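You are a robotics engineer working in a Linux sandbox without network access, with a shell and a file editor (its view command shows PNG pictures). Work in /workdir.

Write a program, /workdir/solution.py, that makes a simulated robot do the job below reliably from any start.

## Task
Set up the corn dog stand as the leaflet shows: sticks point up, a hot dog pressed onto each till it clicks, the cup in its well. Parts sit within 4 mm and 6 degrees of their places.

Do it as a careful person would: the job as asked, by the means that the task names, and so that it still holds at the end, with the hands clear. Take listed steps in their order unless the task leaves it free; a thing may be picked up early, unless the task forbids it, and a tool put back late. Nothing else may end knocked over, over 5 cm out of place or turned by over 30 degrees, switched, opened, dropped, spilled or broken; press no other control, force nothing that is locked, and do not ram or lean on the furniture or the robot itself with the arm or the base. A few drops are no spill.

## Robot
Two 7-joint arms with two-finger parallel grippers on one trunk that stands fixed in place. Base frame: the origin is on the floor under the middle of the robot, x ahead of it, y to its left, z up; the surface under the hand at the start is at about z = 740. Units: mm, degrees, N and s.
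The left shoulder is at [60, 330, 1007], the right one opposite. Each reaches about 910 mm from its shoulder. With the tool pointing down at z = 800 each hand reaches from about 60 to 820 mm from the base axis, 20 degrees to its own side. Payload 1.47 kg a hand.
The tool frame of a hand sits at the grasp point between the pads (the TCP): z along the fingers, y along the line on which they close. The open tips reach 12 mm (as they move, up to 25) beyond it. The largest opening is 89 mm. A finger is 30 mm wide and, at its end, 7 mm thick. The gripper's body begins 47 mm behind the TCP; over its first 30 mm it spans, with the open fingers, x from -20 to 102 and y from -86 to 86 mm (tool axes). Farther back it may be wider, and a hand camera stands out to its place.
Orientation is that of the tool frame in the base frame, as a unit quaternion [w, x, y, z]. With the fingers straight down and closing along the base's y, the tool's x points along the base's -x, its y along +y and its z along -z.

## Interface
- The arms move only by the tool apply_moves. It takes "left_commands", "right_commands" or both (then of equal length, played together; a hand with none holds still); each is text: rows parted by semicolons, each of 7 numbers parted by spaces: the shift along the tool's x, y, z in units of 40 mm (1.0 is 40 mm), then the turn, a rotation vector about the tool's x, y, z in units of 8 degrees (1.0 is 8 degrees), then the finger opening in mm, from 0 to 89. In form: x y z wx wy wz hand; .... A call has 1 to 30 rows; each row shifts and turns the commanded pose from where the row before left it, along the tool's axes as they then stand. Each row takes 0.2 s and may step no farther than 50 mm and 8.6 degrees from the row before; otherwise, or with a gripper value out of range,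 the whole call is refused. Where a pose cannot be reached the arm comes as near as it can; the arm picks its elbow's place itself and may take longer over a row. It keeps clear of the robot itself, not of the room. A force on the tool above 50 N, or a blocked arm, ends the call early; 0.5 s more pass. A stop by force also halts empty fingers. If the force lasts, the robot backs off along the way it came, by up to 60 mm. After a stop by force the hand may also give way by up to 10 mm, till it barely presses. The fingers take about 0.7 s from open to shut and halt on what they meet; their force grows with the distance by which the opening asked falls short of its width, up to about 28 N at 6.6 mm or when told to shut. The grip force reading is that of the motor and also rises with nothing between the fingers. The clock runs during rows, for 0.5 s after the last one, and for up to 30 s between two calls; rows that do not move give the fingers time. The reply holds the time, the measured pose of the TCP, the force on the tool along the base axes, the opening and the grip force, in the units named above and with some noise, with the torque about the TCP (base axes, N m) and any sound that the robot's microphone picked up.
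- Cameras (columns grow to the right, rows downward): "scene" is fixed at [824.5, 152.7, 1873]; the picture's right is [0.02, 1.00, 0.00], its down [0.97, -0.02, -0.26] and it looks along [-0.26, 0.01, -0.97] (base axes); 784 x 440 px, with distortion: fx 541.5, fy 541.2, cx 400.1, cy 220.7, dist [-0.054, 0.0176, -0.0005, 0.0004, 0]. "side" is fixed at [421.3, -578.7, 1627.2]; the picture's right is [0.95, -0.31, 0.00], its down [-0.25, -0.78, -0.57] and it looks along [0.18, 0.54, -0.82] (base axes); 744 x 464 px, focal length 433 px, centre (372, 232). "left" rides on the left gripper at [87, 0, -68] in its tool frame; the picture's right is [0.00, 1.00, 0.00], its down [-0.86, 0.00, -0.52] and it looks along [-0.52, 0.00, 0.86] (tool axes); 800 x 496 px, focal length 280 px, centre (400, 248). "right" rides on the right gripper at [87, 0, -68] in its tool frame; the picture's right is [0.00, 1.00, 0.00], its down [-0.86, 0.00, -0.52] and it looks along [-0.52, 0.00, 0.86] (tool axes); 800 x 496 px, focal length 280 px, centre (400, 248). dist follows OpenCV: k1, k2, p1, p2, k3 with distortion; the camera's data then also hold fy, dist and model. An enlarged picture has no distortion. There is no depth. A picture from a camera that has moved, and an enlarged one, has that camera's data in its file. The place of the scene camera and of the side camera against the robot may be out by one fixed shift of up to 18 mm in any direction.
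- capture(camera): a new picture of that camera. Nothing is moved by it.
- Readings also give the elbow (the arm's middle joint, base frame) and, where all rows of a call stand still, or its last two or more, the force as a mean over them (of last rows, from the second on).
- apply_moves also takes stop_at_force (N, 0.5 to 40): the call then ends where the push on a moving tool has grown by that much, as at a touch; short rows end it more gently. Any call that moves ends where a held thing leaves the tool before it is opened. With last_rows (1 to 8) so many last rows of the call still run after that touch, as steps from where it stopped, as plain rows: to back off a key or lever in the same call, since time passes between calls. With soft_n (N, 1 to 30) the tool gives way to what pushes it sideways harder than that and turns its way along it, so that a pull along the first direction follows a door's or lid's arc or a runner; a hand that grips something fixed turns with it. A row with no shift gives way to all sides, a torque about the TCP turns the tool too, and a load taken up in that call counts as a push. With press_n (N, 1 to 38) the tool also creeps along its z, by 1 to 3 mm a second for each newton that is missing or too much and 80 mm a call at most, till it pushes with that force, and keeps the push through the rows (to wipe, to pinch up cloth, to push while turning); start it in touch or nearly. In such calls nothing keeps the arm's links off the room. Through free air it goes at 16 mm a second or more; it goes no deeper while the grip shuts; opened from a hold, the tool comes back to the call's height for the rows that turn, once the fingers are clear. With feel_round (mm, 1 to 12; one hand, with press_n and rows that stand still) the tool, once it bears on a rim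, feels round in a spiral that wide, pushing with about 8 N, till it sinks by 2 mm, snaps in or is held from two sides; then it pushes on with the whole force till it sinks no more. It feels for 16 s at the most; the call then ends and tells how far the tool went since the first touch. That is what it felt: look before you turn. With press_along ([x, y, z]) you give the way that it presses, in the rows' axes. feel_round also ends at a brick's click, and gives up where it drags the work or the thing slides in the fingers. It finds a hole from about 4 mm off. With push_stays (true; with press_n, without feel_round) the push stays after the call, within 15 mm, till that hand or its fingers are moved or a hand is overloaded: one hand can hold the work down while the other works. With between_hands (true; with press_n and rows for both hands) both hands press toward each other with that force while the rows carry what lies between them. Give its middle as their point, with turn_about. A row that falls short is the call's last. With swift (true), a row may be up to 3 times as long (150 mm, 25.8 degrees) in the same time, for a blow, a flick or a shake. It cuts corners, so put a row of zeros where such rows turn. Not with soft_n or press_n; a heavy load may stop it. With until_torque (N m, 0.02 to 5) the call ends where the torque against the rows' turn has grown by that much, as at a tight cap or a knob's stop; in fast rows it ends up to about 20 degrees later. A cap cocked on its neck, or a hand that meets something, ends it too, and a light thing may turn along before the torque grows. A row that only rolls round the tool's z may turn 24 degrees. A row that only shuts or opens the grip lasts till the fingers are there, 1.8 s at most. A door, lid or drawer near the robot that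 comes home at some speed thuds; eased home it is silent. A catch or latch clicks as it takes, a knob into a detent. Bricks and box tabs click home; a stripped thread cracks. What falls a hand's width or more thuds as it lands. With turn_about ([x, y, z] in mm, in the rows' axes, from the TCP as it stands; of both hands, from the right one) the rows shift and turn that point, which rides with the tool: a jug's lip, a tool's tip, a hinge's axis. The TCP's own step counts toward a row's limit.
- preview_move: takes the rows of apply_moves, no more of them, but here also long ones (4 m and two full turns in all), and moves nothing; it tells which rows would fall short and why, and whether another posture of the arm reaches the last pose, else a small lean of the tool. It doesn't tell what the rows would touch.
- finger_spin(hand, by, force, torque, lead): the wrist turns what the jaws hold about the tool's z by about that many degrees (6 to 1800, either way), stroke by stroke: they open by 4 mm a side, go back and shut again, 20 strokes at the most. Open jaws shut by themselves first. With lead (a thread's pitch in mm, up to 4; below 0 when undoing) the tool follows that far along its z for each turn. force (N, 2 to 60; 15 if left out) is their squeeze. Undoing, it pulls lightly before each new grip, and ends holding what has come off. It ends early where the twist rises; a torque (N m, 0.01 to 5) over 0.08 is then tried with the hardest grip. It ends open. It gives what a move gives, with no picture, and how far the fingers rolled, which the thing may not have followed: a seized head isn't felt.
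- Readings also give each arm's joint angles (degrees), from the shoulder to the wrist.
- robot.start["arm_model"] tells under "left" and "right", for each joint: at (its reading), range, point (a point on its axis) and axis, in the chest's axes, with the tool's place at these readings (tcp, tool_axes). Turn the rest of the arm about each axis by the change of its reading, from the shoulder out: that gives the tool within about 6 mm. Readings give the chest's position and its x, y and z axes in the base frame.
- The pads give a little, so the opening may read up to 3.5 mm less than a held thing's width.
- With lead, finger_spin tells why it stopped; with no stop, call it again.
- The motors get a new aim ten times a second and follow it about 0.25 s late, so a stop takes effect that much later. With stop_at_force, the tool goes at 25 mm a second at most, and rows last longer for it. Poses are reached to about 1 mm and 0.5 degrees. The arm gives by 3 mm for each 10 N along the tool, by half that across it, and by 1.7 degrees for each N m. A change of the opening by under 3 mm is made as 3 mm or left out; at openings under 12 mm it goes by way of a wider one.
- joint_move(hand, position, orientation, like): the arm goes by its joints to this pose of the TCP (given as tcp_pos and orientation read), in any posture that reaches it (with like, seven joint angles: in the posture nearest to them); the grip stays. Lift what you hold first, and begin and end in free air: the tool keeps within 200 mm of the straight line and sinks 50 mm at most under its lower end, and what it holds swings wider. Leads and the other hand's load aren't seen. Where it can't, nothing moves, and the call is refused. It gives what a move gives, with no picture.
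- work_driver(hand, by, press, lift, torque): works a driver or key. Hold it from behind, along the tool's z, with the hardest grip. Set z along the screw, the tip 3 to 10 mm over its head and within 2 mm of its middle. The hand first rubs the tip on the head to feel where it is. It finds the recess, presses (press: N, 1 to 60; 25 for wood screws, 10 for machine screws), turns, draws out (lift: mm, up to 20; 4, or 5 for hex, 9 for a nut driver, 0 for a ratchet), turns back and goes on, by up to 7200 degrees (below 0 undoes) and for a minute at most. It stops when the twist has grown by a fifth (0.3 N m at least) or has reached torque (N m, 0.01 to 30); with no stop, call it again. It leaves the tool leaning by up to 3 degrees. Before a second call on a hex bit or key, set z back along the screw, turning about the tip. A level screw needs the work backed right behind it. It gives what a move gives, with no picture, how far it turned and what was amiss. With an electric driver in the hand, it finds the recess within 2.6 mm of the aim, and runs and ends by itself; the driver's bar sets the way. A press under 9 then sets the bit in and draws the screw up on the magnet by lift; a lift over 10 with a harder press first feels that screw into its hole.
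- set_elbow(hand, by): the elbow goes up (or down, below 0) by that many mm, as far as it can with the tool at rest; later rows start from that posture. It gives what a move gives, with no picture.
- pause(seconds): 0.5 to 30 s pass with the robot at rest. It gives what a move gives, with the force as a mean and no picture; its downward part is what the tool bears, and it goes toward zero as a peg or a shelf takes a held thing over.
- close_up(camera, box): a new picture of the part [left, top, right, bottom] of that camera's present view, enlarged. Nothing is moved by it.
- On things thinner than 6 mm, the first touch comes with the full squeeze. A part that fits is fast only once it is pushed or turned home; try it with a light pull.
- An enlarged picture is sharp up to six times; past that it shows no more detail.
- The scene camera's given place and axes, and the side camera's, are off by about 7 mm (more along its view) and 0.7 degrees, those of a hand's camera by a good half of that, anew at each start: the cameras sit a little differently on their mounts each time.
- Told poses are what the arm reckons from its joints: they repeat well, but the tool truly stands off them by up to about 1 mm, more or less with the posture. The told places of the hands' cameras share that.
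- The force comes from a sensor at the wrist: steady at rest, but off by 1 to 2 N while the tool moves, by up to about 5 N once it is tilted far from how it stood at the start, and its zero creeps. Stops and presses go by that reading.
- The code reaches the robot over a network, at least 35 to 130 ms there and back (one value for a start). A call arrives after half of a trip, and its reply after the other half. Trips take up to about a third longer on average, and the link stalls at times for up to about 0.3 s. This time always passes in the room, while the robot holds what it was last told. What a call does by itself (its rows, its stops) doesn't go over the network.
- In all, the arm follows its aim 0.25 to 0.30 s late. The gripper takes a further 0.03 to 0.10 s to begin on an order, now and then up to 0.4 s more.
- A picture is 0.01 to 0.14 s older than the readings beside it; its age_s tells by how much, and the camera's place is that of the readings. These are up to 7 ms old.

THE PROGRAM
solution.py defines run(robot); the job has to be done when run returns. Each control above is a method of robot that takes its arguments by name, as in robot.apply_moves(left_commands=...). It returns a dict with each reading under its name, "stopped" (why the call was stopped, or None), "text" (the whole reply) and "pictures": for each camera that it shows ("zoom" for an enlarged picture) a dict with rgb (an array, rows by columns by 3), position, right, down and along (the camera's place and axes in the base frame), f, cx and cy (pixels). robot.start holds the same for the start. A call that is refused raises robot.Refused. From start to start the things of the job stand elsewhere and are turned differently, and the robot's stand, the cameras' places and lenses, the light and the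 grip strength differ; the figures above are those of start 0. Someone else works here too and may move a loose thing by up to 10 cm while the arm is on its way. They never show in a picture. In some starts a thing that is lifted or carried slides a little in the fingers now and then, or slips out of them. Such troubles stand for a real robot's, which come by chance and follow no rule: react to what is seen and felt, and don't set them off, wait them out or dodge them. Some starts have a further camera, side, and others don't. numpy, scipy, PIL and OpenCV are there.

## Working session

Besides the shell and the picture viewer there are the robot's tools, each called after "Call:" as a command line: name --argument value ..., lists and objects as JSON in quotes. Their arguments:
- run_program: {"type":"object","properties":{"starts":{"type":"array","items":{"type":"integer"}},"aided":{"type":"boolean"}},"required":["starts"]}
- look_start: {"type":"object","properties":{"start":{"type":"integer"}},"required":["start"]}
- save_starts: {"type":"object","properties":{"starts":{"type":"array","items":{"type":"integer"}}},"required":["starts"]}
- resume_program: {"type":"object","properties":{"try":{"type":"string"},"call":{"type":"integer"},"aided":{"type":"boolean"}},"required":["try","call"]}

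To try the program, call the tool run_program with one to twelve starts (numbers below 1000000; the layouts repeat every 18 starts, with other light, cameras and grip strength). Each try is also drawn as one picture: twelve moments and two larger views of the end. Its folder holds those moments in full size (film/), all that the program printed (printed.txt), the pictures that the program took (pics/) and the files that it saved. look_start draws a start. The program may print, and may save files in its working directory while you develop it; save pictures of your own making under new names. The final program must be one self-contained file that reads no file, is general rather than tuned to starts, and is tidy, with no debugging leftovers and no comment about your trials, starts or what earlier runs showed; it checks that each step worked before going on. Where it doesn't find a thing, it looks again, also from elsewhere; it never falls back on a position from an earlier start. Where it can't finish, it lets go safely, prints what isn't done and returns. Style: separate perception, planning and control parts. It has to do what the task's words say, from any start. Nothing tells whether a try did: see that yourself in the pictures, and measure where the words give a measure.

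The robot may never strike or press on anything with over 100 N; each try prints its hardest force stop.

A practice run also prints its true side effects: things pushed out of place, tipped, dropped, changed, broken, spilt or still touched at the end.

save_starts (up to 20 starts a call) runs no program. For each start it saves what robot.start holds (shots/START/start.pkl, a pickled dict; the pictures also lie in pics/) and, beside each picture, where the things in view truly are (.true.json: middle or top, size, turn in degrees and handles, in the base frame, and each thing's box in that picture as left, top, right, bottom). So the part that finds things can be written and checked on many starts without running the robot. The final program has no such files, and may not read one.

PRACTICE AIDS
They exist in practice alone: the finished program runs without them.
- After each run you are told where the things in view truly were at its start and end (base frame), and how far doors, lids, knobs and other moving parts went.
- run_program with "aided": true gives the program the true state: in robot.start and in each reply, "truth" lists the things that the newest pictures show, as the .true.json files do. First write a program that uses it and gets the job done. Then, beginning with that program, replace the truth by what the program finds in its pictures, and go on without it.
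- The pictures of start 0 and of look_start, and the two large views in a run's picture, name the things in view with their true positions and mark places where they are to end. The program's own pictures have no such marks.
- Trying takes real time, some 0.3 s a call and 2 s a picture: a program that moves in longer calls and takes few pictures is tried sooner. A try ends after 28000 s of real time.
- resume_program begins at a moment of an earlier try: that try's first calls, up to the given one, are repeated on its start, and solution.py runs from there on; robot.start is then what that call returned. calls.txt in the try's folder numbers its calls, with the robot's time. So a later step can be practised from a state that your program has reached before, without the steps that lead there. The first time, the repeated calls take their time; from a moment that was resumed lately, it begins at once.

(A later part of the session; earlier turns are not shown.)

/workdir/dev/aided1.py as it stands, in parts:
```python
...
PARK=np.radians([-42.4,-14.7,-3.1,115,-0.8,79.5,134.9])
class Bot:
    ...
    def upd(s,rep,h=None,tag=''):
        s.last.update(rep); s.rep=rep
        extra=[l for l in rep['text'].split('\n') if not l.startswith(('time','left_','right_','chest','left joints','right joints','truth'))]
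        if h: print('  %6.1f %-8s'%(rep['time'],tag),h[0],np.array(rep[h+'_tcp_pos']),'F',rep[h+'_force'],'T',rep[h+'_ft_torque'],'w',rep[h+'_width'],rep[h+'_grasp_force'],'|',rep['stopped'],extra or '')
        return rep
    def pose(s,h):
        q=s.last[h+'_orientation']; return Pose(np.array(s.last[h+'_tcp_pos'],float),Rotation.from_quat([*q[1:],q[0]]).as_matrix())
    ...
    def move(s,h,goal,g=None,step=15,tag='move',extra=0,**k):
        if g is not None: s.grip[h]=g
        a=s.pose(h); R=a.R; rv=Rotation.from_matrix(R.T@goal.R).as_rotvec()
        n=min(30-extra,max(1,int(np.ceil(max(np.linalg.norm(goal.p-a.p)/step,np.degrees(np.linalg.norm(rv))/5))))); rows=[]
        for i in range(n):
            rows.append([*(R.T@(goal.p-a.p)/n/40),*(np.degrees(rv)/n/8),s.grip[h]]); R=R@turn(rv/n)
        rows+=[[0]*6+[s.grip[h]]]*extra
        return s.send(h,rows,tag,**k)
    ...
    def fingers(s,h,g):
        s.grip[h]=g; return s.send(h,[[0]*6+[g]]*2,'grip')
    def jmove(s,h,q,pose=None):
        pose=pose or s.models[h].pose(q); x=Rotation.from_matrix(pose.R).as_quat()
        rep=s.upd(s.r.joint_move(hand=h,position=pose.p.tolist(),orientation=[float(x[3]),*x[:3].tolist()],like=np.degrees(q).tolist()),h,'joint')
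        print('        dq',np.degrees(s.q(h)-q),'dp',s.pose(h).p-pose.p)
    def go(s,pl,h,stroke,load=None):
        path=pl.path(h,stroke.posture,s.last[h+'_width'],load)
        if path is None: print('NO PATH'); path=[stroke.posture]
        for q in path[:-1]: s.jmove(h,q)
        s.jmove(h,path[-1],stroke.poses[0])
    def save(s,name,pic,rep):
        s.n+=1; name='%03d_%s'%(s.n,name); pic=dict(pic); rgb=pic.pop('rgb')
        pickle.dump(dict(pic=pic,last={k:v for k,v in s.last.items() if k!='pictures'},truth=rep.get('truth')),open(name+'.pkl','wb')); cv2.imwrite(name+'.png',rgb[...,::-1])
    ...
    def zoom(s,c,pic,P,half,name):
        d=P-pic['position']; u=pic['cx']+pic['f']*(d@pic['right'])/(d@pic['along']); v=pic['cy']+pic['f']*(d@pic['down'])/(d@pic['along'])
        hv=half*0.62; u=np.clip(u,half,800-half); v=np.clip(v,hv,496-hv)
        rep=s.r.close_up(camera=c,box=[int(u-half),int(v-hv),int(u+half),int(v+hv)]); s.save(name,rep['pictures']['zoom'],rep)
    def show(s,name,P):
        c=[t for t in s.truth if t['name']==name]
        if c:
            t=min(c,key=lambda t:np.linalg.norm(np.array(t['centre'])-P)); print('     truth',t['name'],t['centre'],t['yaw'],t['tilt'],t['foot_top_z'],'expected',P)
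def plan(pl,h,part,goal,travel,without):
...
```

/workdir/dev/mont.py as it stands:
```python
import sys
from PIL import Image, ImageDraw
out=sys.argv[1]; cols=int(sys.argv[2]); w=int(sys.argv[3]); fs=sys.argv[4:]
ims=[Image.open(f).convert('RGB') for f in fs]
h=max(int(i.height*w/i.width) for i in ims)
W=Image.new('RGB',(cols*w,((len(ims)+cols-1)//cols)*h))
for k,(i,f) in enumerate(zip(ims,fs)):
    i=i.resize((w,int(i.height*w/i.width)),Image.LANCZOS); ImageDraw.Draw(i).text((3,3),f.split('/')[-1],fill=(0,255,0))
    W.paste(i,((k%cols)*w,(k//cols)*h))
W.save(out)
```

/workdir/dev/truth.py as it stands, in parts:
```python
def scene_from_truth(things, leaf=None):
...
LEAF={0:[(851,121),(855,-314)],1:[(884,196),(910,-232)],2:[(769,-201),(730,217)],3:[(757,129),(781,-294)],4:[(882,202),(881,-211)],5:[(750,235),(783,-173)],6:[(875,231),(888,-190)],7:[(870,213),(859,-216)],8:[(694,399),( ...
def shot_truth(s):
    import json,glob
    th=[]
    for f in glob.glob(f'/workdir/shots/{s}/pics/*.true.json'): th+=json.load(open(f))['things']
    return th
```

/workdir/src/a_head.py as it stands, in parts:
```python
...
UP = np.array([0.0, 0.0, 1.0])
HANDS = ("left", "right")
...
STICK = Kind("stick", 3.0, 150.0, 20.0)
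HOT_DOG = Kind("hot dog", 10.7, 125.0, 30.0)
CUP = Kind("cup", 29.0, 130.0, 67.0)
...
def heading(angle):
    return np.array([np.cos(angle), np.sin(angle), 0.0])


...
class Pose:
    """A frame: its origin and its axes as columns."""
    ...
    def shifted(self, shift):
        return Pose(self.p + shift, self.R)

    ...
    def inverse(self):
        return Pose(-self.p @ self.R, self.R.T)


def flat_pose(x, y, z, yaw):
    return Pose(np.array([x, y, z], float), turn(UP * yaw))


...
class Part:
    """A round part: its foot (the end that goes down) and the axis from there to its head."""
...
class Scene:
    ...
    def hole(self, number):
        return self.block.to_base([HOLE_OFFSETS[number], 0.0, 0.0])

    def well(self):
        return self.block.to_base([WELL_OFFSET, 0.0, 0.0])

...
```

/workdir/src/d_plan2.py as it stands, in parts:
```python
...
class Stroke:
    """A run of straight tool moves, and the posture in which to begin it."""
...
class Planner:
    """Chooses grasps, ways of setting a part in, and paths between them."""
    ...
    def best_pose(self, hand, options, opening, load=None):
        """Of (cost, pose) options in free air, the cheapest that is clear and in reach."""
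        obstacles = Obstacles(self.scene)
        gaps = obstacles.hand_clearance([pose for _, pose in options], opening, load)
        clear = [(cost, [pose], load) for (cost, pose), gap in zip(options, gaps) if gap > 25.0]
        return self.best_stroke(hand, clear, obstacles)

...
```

View /tmp/m1.png

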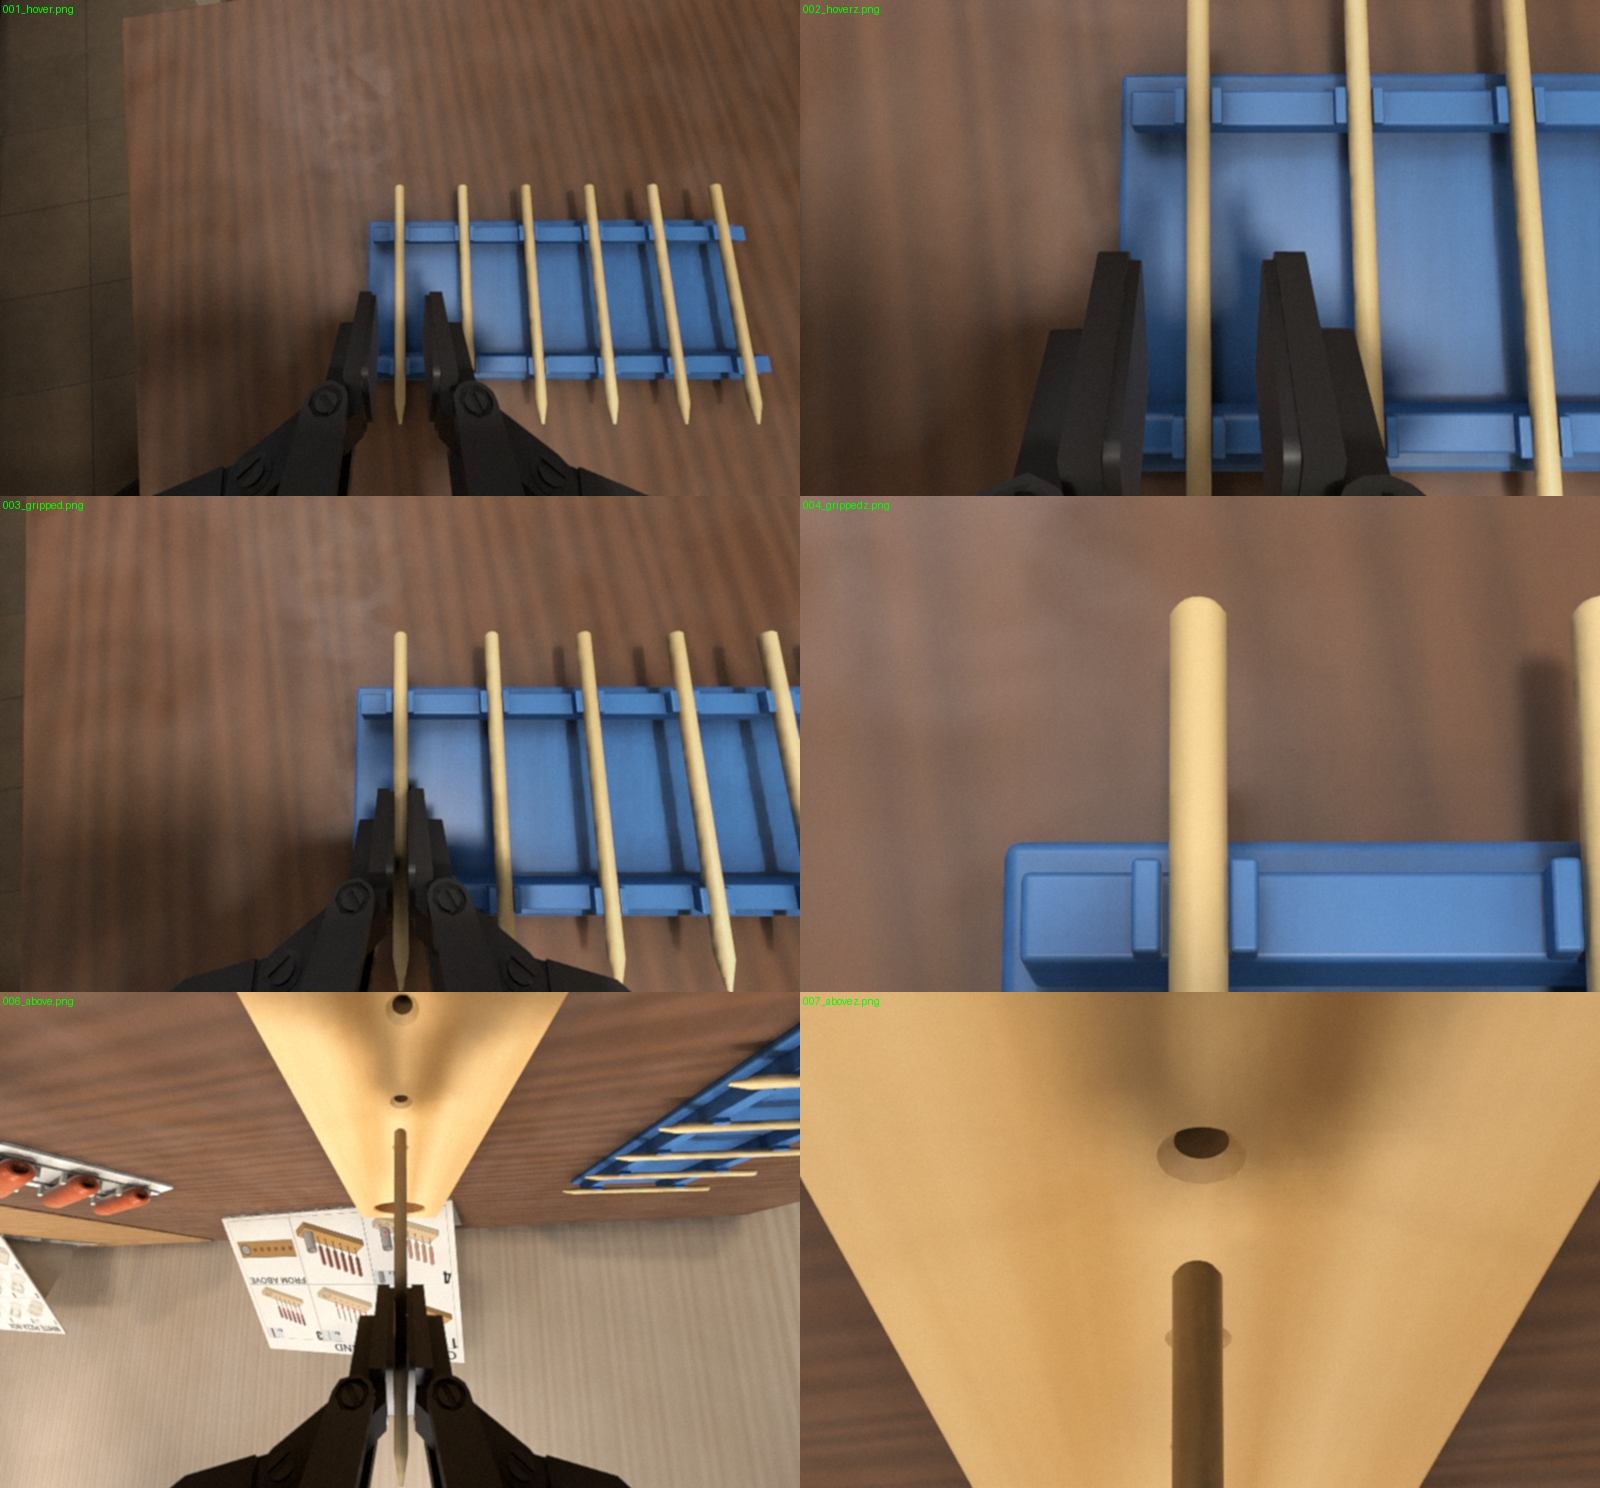

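View /tmp/m2.png

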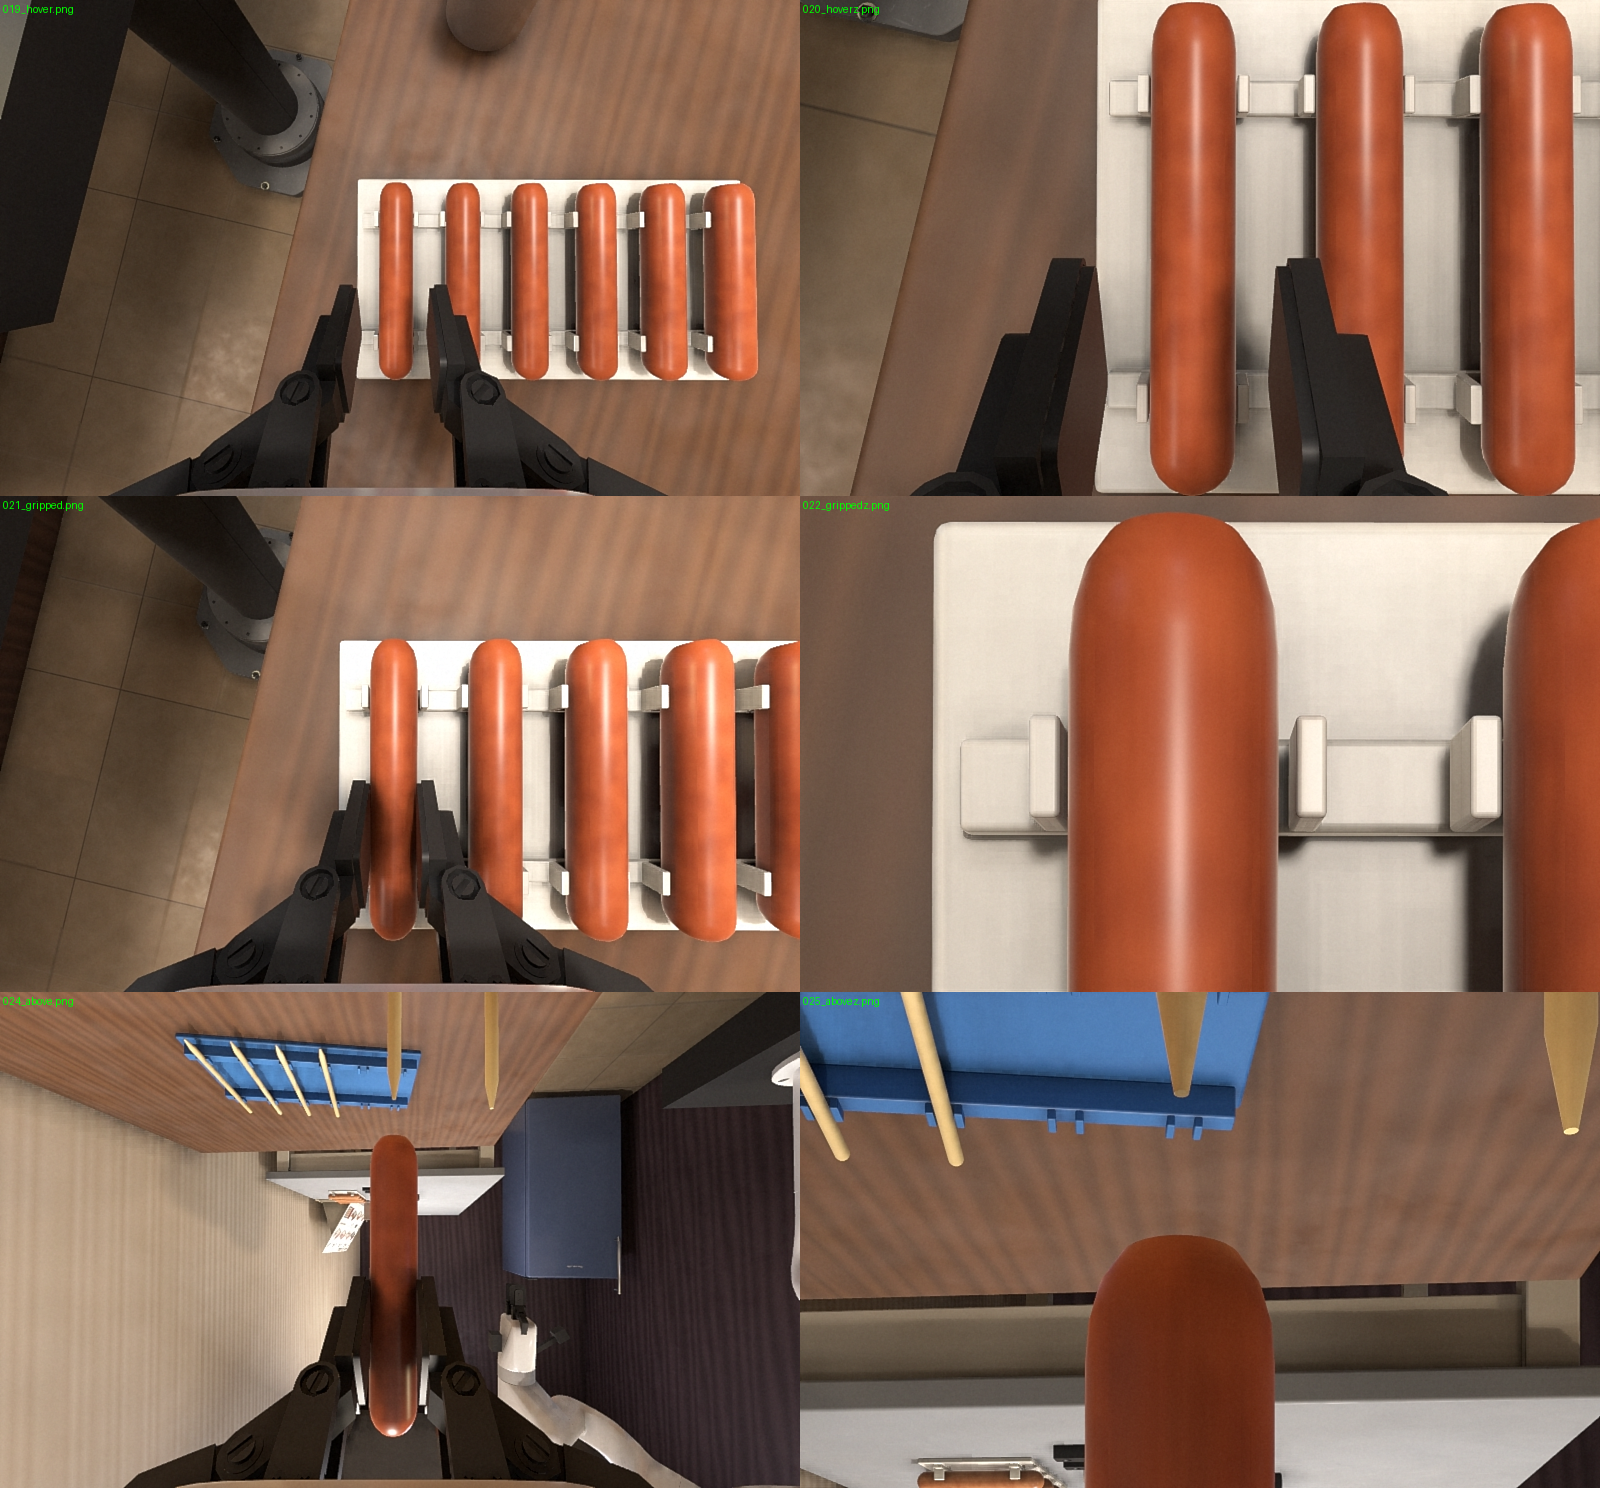

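```bash
cd /workdir; cat dev/plantest.py; python - <<'E'
import pickle
s=pickle.load(open('shots/3/start.pkl','rb'))
print(s.keys())
for k,v in s['pictures'].items(): print(k,{a:(b if a!='rgb' else b.shape) for a,b in v.items()})
d=pickle.load(open('runs/007_start0/002_hoverz.pkl','rb')); print(d['pic']); print(d['last'].keys()); print(d['last']['text'][:1500])
E
```

```text
import pickle,time,sys
for f in ('src/a_head.py','src/c_plan.py','src/d_plan2.py','dev/truth.py'): exec(open(f).read())
np.set_printoptions(precision=0,suppress=True,linewidth=170)
st=pickle.load(open('shots/0/start.pkl','rb'))
chest=Pose(np.array(st['chest position']),np.array(st['chest axes']).T)
A={h:ArmModel(st['arm_model'][h],chest) for h in HANDS}
PARK={'left':np.radians([-42.4,-14.7,-3.1,115,-0.8,79.5,134.9]),'right':np.radians([-42.4,-14.7,-3.1,115,-0.8,79.5,134.9])*[1,1,1,1,1,1,1]}
for h in HANDS: print(A[h].pose(PARK[h]).p)
def plan(pl,h,part,goal,travel,without):
    kind=part.kind; best=None
    dist={STICK:(95,85,75),HOT_DOG:(72,62,80)}.get(kind)
    for pref,lean in enumerate((40,32,47,24,16,9) if kind is not CUP else (60,70,50,40,80)):
        base=0.25*pref
        if best and best[0]<base+1.0: break
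        opts=pl.take_options(part,np.radians(lean),dist) if kind is not CUP else pl.cup_options(part,np.radians(lean))
        take=pl.best_stroke(h,opts,Obstacles(pl.scene))
        if not take: continue
        seat=pl.best_stroke(h,pl.seat_options(take.load,goal,travel,[part,*without]),Obstacles(pl.scene,[part]),near=take.posture)
        if seat and (not best or base+take.cost+seat.cost<best[0]): best=(base+take.cost+seat.cost,take,seat,lean)
    return best
for s in map(int,sys.argv[1:]):
    sc=scene_from_truth(shot_truth(s),LEAF[s]); print('== layout',s); Q=dict(PARK); pl=Planner(sc,A,lambda h:Q[h]); t0=time.time()
    for kind,h in ((STICK,'left'),(HOT_DOG,'right'),(CUP,'right')):
        parts=[p for p in sc.parts() if p.kind is kind]
        sh=A[h].points[0]
        order=sorted(range(6),key=lambda k:-np.linalg.norm(sc.hole(k)-sh))
        for i,part in enumerate(parts):
            k=order[i]
            goal=Part(kind,sc.hole(k)+UP*(-28 if kind is STICK else 55),UP) if kind is not CUP else Part(CUP,sc.well()-24*UP,UP)
            b=plan(pl,h,part,goal,{STICK:48,HOT_DOG:85,CUP:45}[kind],[sc.sticks[k]] if kind is HOT_DOG else [])
            if b:
                c,take,seat,lean=b
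                p1=pl.path(h,take.posture,kind.opening); Q[h]=A[h].solve(take.poses[2].p,take.poses[2].R,take.posture)[0][0]
            if kind is CUP: sc.cup=None
            else: sc.loose.remove(part)
            if b:
                p2=pl.path(h,seat.posture,2*kind.radius,take.load); Q[h]=A[h].solve(seat.poses[2].p,seat.poses[2].R,seat.posture)[0][0]
                g=take.poses[1]
                if c>3 or not p1 or not p2 or len(sys.argv)<3: print(' ',kind.name,i,'hole',k,'cost %.1f take %.1f seat %.1f lean %d roll %.0f'%(c,take.cost,seat.cost,lean,np.degrees(np.arcsin(g.R[2,1]))),'yaw %.0f'%((np.degrees(bearing(seat.poses[1].R[:,2])-bearing(sc.block.R[:,0])))%360),p1 and len(p1),p2 and len(p2),np.degrees(take.posture),np.degrees(seat.posture))
            else: print(' ',kind.name,i,'hole',k,'NO PLAN')
            if kind is STICK: sc.sticks[k]=goal
            elif kind is HOT_DOG: sc.hot_dogs[k]=goal
            else: sc.cup=goal
        print('  park',pl.path(h,PARK[h],40) is not None); Q[h]=PARK[h]
    print('  time',time.time()-t0)
dict_keys(['stopped', 'text', 'time', 'left_tcp_pos', 'left_orientation', 'left_force', 'left_ft_torque', 'left_width', 'left_grasp_force', 'left_joint angles', 'left_elbow', 'right_tcp_pos', 'right_orientation', 'right_force', 'right_ft_torque', 'right_width', 'right_grasp_force', 'right_joint angles', 'right_elbow', 'chest position', 'chest axes', 'pictures', 'arm_model'])
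scene {'position': array([  53.7,  202.3, 2057.1]), 'right': array([-0.592 , -0.8059,  0.    ]), 'down': array([-0.7404,  0.5439, -0.395 ]), 'along': array([ 0.3183, -0.2338, -0.9187]), 'f': 567.5, 'cx': 400.1, 'cy': 220.7, 'fy': 567.1, 'dist': array([-0.054 ,  0.0176, -0.0005,  0.0004,  0.    ]), 'model': 'radial', 'age_s': 0.036, 'rgb': (440, 784, 3)}
right {'position': array([ 463. , -269.4, 1064.9]), 'right': array([ 9.e-04,  1.e+00, -4.e-04]), 'down': array([ 8.555e-01, -5.000e-04,  5.177e-01]), 'along': array([ 5.177e-01, -8.000e-04, -8.555e-01]), 'f': 279.9, 'cx': 400.0, 'cy': 248.0, 'age_s': 0.045, 'rgb': (496, 800, 3)}
left {'position': array([ 287.8,  114.2, 1134.1]), 'right': array([-4.e-04,  1.e+00,  5.e-04]), 'down': array([8.558e-01, 1.000e-04, 5.173e-01]), 'along': array([ 5.173e-01,  8.000e-04, -8.558e-01]), 'f': 279.9, 'cx': 400.0, 'cy': 248.0, 'age_s': 0.048, 'rgb': (496, 800, 3)}
side {'position': array([ 810.1,  686.3, 1877.5]), 'right': array([-0.899,  0.438,  0.   ]), 'down': array([ 0.3481,  0.7144, -0.607 ]), 'along': array([-0.2659, -0.5457, -0.7947]), 'f': 624.7, 'cx': 372.0, 'cy': 232.0, 'age_s': 0.027, 'rgb': (464, 744, 3)}
{'position': array([576.4, 347.8, 944.2]), 'right': array([ 0.9831, -0.1831,  0.0018]), 'down': array([-0.1805, -0.971 , -0.157 ]), 'along': array([ 0.0306,  0.154 , -0.9876]), 'f': 699.8, 'cx': 400.0, 'cy': 143.0, 'age_s': 0.03}
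dict_keys(['stopped', 'text', 'time', 'left_tcp_pos', 'left_orientation', 'left_force', 'left_ft_torque', 'left_width', 'left_grasp_force', 'left_joint angles', 'left_elbow', 'right_tcp_pos', 'right_orientation', 'right_force', 'right_ft_torque', 'right_width', 'right_grasp_force', 'right_joint angles', 'right_elbow', 'chest position', 'chest axes', 'truth', 'arm_model', 'left_mean force', 'right_mean force', "left joints allow a turn about the tool's z of", 'taken'])
taken
```

```bash
cd /workdir; python dev/mont.py /tmp/m1.png 3 640 $(for i in 0 1 2 3 4 5 6 7 8 9 10 11; do ls shots/$i/pics/*scene.png; done)
```

```text
(no output)
```

View /tmp/m1.png

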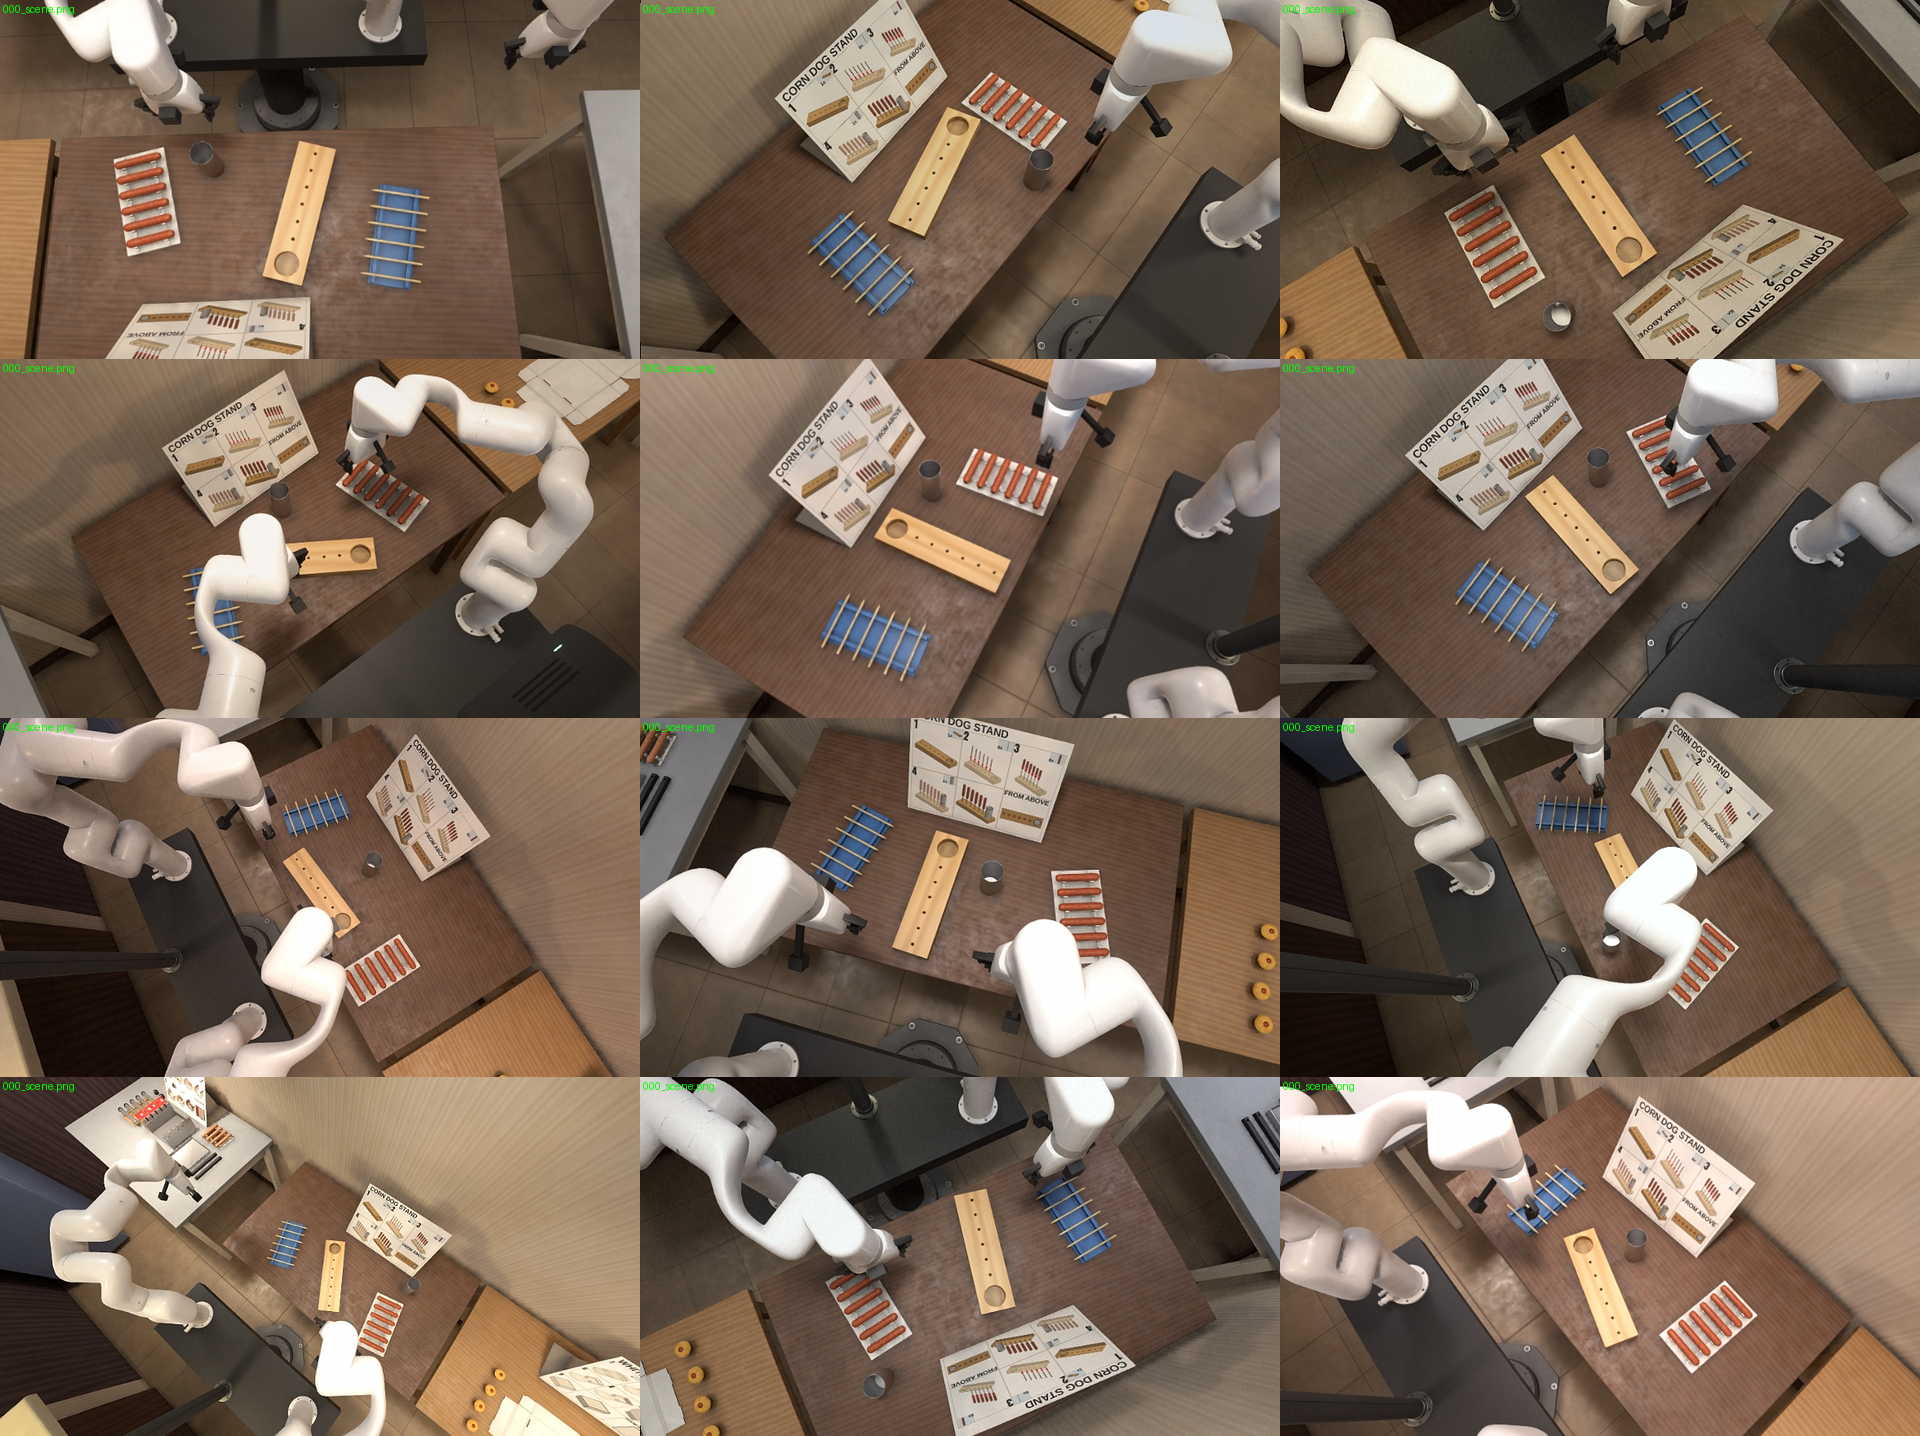

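```bash
cd /workdir; cat > dev/p6.py <<'E'
MOUNT=Pose(np.array([87.,0,-68]),np.array([[0,1,0],[-.856,0,-.517],[-.517,0,.856]]).T)
MOUNT=Pose(MOUNT.p,Rotation.from_matrix(MOUNT.R).as_matrix())
def view_options(target,dist,tilt,az,spread=(0,15,-15,30,-30,45,-45,60,-60)):
    o=[]
    for d in spread:
        h=heading(np.radians(az+d)); t=np.radians(tilt); along=np.sin(t)*h-np.cos(t)*UP; down=np.cos(t)*h+np.sin(t)*UP
        cam=Pose(target-dist*along+0.12*dist*down,np.column_stack([np.cross(down,along),down,along]))
        o.append((abs(d)/40,cam@MOUNT.inverse()))
    return o
class Watch:
    def __init__(s,truth): s.known=[(t['name'],np.array(t['centre'])) for t in truth]
    def check(s,truth,tag):
        for t in truth:
            c=np.array(t['centre']); d=[np.linalg.norm(c-k) for n,k in s.known if n==t['name']]
            if not d or min(d)>2.5:
                print('     NEW',tag,t['name'],t['centre'],t['yaw'],t['tilt'],'%.0f'%min(d+[999])); s.known.append((t['name'],c))
def run(robot):
    b=Bot(robot); w=Watch(b.truth); print('cams',list(robot.start['pictures']))
    def cap(c,name):
        p=b.cap(c,name); w.check(b.truth,name); return p
    def park(h): b.go(pl,h,Stroke(0,[b.models[h].pose(PARK)],PARK))
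    def look(h,opts,name):
        st=pl.best_pose(h,opts,89)
        if not st: print('NO VIEW',name); return
        b.go(pl,h,st); return cap(h,name)
    blk=[t for t in b.truth if t['name']=='skewer block'][0]
    lay=min(BLK,key=lambda k:np.linalg.norm(np.array(BLK[k])-blk['centre'][:2])); print('layout',lay)
    sc=scene_from_truth(ALL[lay],LEAF[lay]); pl=Planner(sc,b.models,b.q); w=Watch(ALL[lay])
    def refresh():
        moved=False
        for t in b.truth:
            c=np.array(t['centre'],float)
            if t['name']=='skewer block' and np.linalg.norm(c[:2]-sc.block.p[:2])>2: sc.block=flat_pose(c[0],c[1],776,np.radians(t['yaw'])); moved=True
            if t['name']=='dipping cup' and sc.cup and np.linalg.norm(c-sc.cup.middle)>3: sc.cup=Part(CUP,c-65*UP,UP); moved=True
        return moved
    park('right'); park('left'); pic=cap('scene','scene')
    if 'side' in robot.start['pictures']: cap('side','side')
    for kind,h,name in ((STICK,'left','pointed stick'),(HOT_DOG,'right','hot dog'),(CUP,None,'dipping cup')):
        if h:
            sg=1 if h=='left' else -1
            look(h,view_options(np.array([640,130*sg,740.]),520,20,0),'survey'); refresh()
            for tilt,az in ((31,-sg*110),(0,-sg*50),(31,0),(31,sg*70)): look(h,view_options(sc.block.p,270,tilt,az),'calib'); refresh()
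        parts=[p for p in sc.parts() if p.kind is kind]
        order=sorted(range(6),key=lambda k:-np.linalg.norm(sc.hole(k)-b.models[h or 'left'].points[0]))
        for i,part in enumerate(parts):
          for attempt in range(2):
            k=order[i]
            if kind is CUP: part=sc.cup
            goal=Part(kind,sc.hole(k)+UP*(-30 if kind is STICK else 56.5),UP) if kind is not CUP else Part(CUP,sc.well()-24*UP,UP)
            travel={STICK:45,HOT_DOG:80,CUP:45}[kind]
            if kind is HOT_DOG and k not in sc.sticks: break
            if kind is CUP:
                ps={hh:plan(pl,hh,part,goal,travel,[]) for hh in HANDS}; print({hh:p and p[0] for hh,p in ps.items()})
                h=min(HANDS,key=lambda hh:ps[hh][0] if ps[hh] else 99); p=ps[h]
                if attempt==0:
                    b.fingers(h,89); look(h,view_options(part.head,200,10,0),'cup'); look(h,view_options(part.middle,260,40,0),'cup')
                    if refresh(): continue
            else: p=plan(pl,h,part,goal,travel,[sc.sticks[k]] if kind is HOT_DOG else [])
            if not p: print('NO PLAN',name,i); break
            c,take,seat,lean=p
            print('==',name,i,'hole',k,lean,take.load.foot,take.load.axis)
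            if abs(b.grip[h]-(kind.opening if kind is not CUP else 89))>1: b.fingers(h,kind.opening if kind is not CUP else 89)
            b.go(pl,h,take); pic=cap(h,'hover')
            if refresh(): continue
            if min(np.linalg.norm(np.array(t['centre'])-part.middle) for t in b.truth if t['name']==name)>3: print('MOVED AWAY'); break
            b.move(h,take.poses[1],stop_at_force=5); b.fingers(h,0); pic=cap(h,'gripped')
            if kind is CUP: sc.cup=None
            else: sc.loose.remove(part)
            b.move(h,take.poses[2]); 
            b.go(pl,h,seat,take.load); pic=cap(h,'above'); held=take.load.moved(b.pose(h)); b.show(name,held.middle)
            if i<2: b.zoom(h,pic,held.foot,100,'abovez')
            if b.last[h+'_width']<kind.radius: print('LOST'); b.fingers(h,kind.opening); cap('scene','lost'); break
            t=min((t for t in b.truth if t['name']==name),key=lambda t:np.linalg.norm(np.array(t['centre'])-held.middle))
            off=np.array(t['centre'])-held.middle
            if np.linalg.norm(off)>2.2 or t['tilt']>1:
                print('SLIP tool frame',off@b.pose(h).R,'tilt',t['tilt'],'base',off); b.zoom(h,pic,held.foot,100,'slipz')
                b.move(h,seat.poses[0].shifted(-off)); seat.poses=[p.shifted(-off) for p in seat.poses]
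            if kind is HOT_DOG:
                b.move(h,seat.poses[1].shifted(8*UP),step=8,stop_at_force=8)
                rep=b.move(h,seat.poses[1].shifted(-9*UP),step=2,stop_at_force=26)
                if 'snap' not in rep['text']: rep=b.move(h,b.pose(h).shifted(-12*UP),step=2,stop_at_force=26)
            else:
                b.move(h,seat.poses[1].shifted(-6*UP),step=6,stop_at_force=6)
            b.fingers(h,kind.opening); b.move(h,seat.poses[2]); pic=cap(h,'away'); b.show(name,goal.middle)
            if kind is STICK: sc.sticks[k]=goal
            elif kind is HOT_DOG: sc.hot_dogs[k]=goal
            else: sc.cup=goal
            break
        b.fingers(h,89)
        look(h,view_options(sc.block.p+100*UP,330,45,0),'check')
        park(h)
    cap('scene','end')
E
python - <<'E' > dev/all.py
import json
exec(open('/workdir/dev/truth.py').read())
ALL={};BLK={}
for s in range(18):
    th=[]
    for t in shot_truth(s):
        t={k:t[k] for k in('name','centre','yaw')}
        if t not in th and t['name'] in('skewer block','pointed stick','hot dog','dipping cup'): th.append(t)
    ALL[s]=th; BLK[s]=[t['centre'][:2] for t in th if t['name']=='skewer block'][0]
print('ALL=',ALL); print('BLK=',BLK)
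E
tail -1 dev/all.py
python - <<'E'
s=open('/workdir/dev/aided1.py').read()
s=s.replace("""        rep=s.upd(s.r.joint_move(hand=h,position=pose.p.tolist(),orientation=[float(x[3]),*x[:3].tolist()],like=np.degrees(q).tolist()),h,'joint')
        print('        dq',np.degrees(s.q(h)-q),'dp',s.pose(h).p-pose.p)""","""        try: rep=s.upd(s.r.joint_move(hand=h,position=pose.p.tolist(),orientation=[float(x[3]),*x[:3].tolist()],like=np.degrees(q).tolist()),h,'joint')
        except s.r.Refused as e:
            print('REFUSED',e,np.degrees(s.q(h)),np.degrees(q))
            if depth>2: raise
            s.jmove(h,(s.q(h)+q)/2,None,depth+1); s.jmove(h,q,pose,depth+1); return
        if np.abs(np.degrees(s.q(h)-q)).max()>8: print('        dq',np.degrees(s.q(h)-q),'dp',s.pose(h).p-pose.p)""").replace("def jmove(s,h,q,pose=None):","def jmove(s,h,q,pose=None,depth=0):")
s=s.replace("if path is None: print('NO PATH'); path=[stroke.posture]","""if path is None:
            print('NO PATH')
            for q in (PARK,): 
                for qq in pl.path(h,q,s.last[h+'_width'],load): s.jmove(h,qq)
            path=pl.path(h,stroke.posture,s.last[h+'_width'],load)""")
open('/workdir/dev/aided1.py','w').write(s)
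E
cat src/a_head.py src/c_plan.py src/d_plan2.py dev/truth.py dev/all.py dev/aided1.py > solution.py; sed -n '/^def plan/,/^def run/p' dev/p3.py | head -n -1 >> solution.py; grep -c "^def plan" solution.py; cat dev/p6.py >> solution.py; python -c "import ast;ast.parse(open('solution.py').read())"
```

```text
BLK= {0: [615.0, 90.0], 1: [721.0, 38.0], 2: [531.0, -86.0], 3: [469.0, -47.0], 4: [652.0, 105.0], 5: [547.0, 85.0], 6: [507.0, -48.0], 7: [609.0, 57.0], 8: [518.0, 67.0], 9: [620.0, -51.0], 10: [495.0, 134.0], 11: [504.0, -53.0], 12: [496.0, 46.0], 13: [531.0, 1.0], 14: [593.0, -104.0], 15: [616.0, 3.0], 16: [604.0, 85.0], 17: [463.0, -120.0]}
1
```

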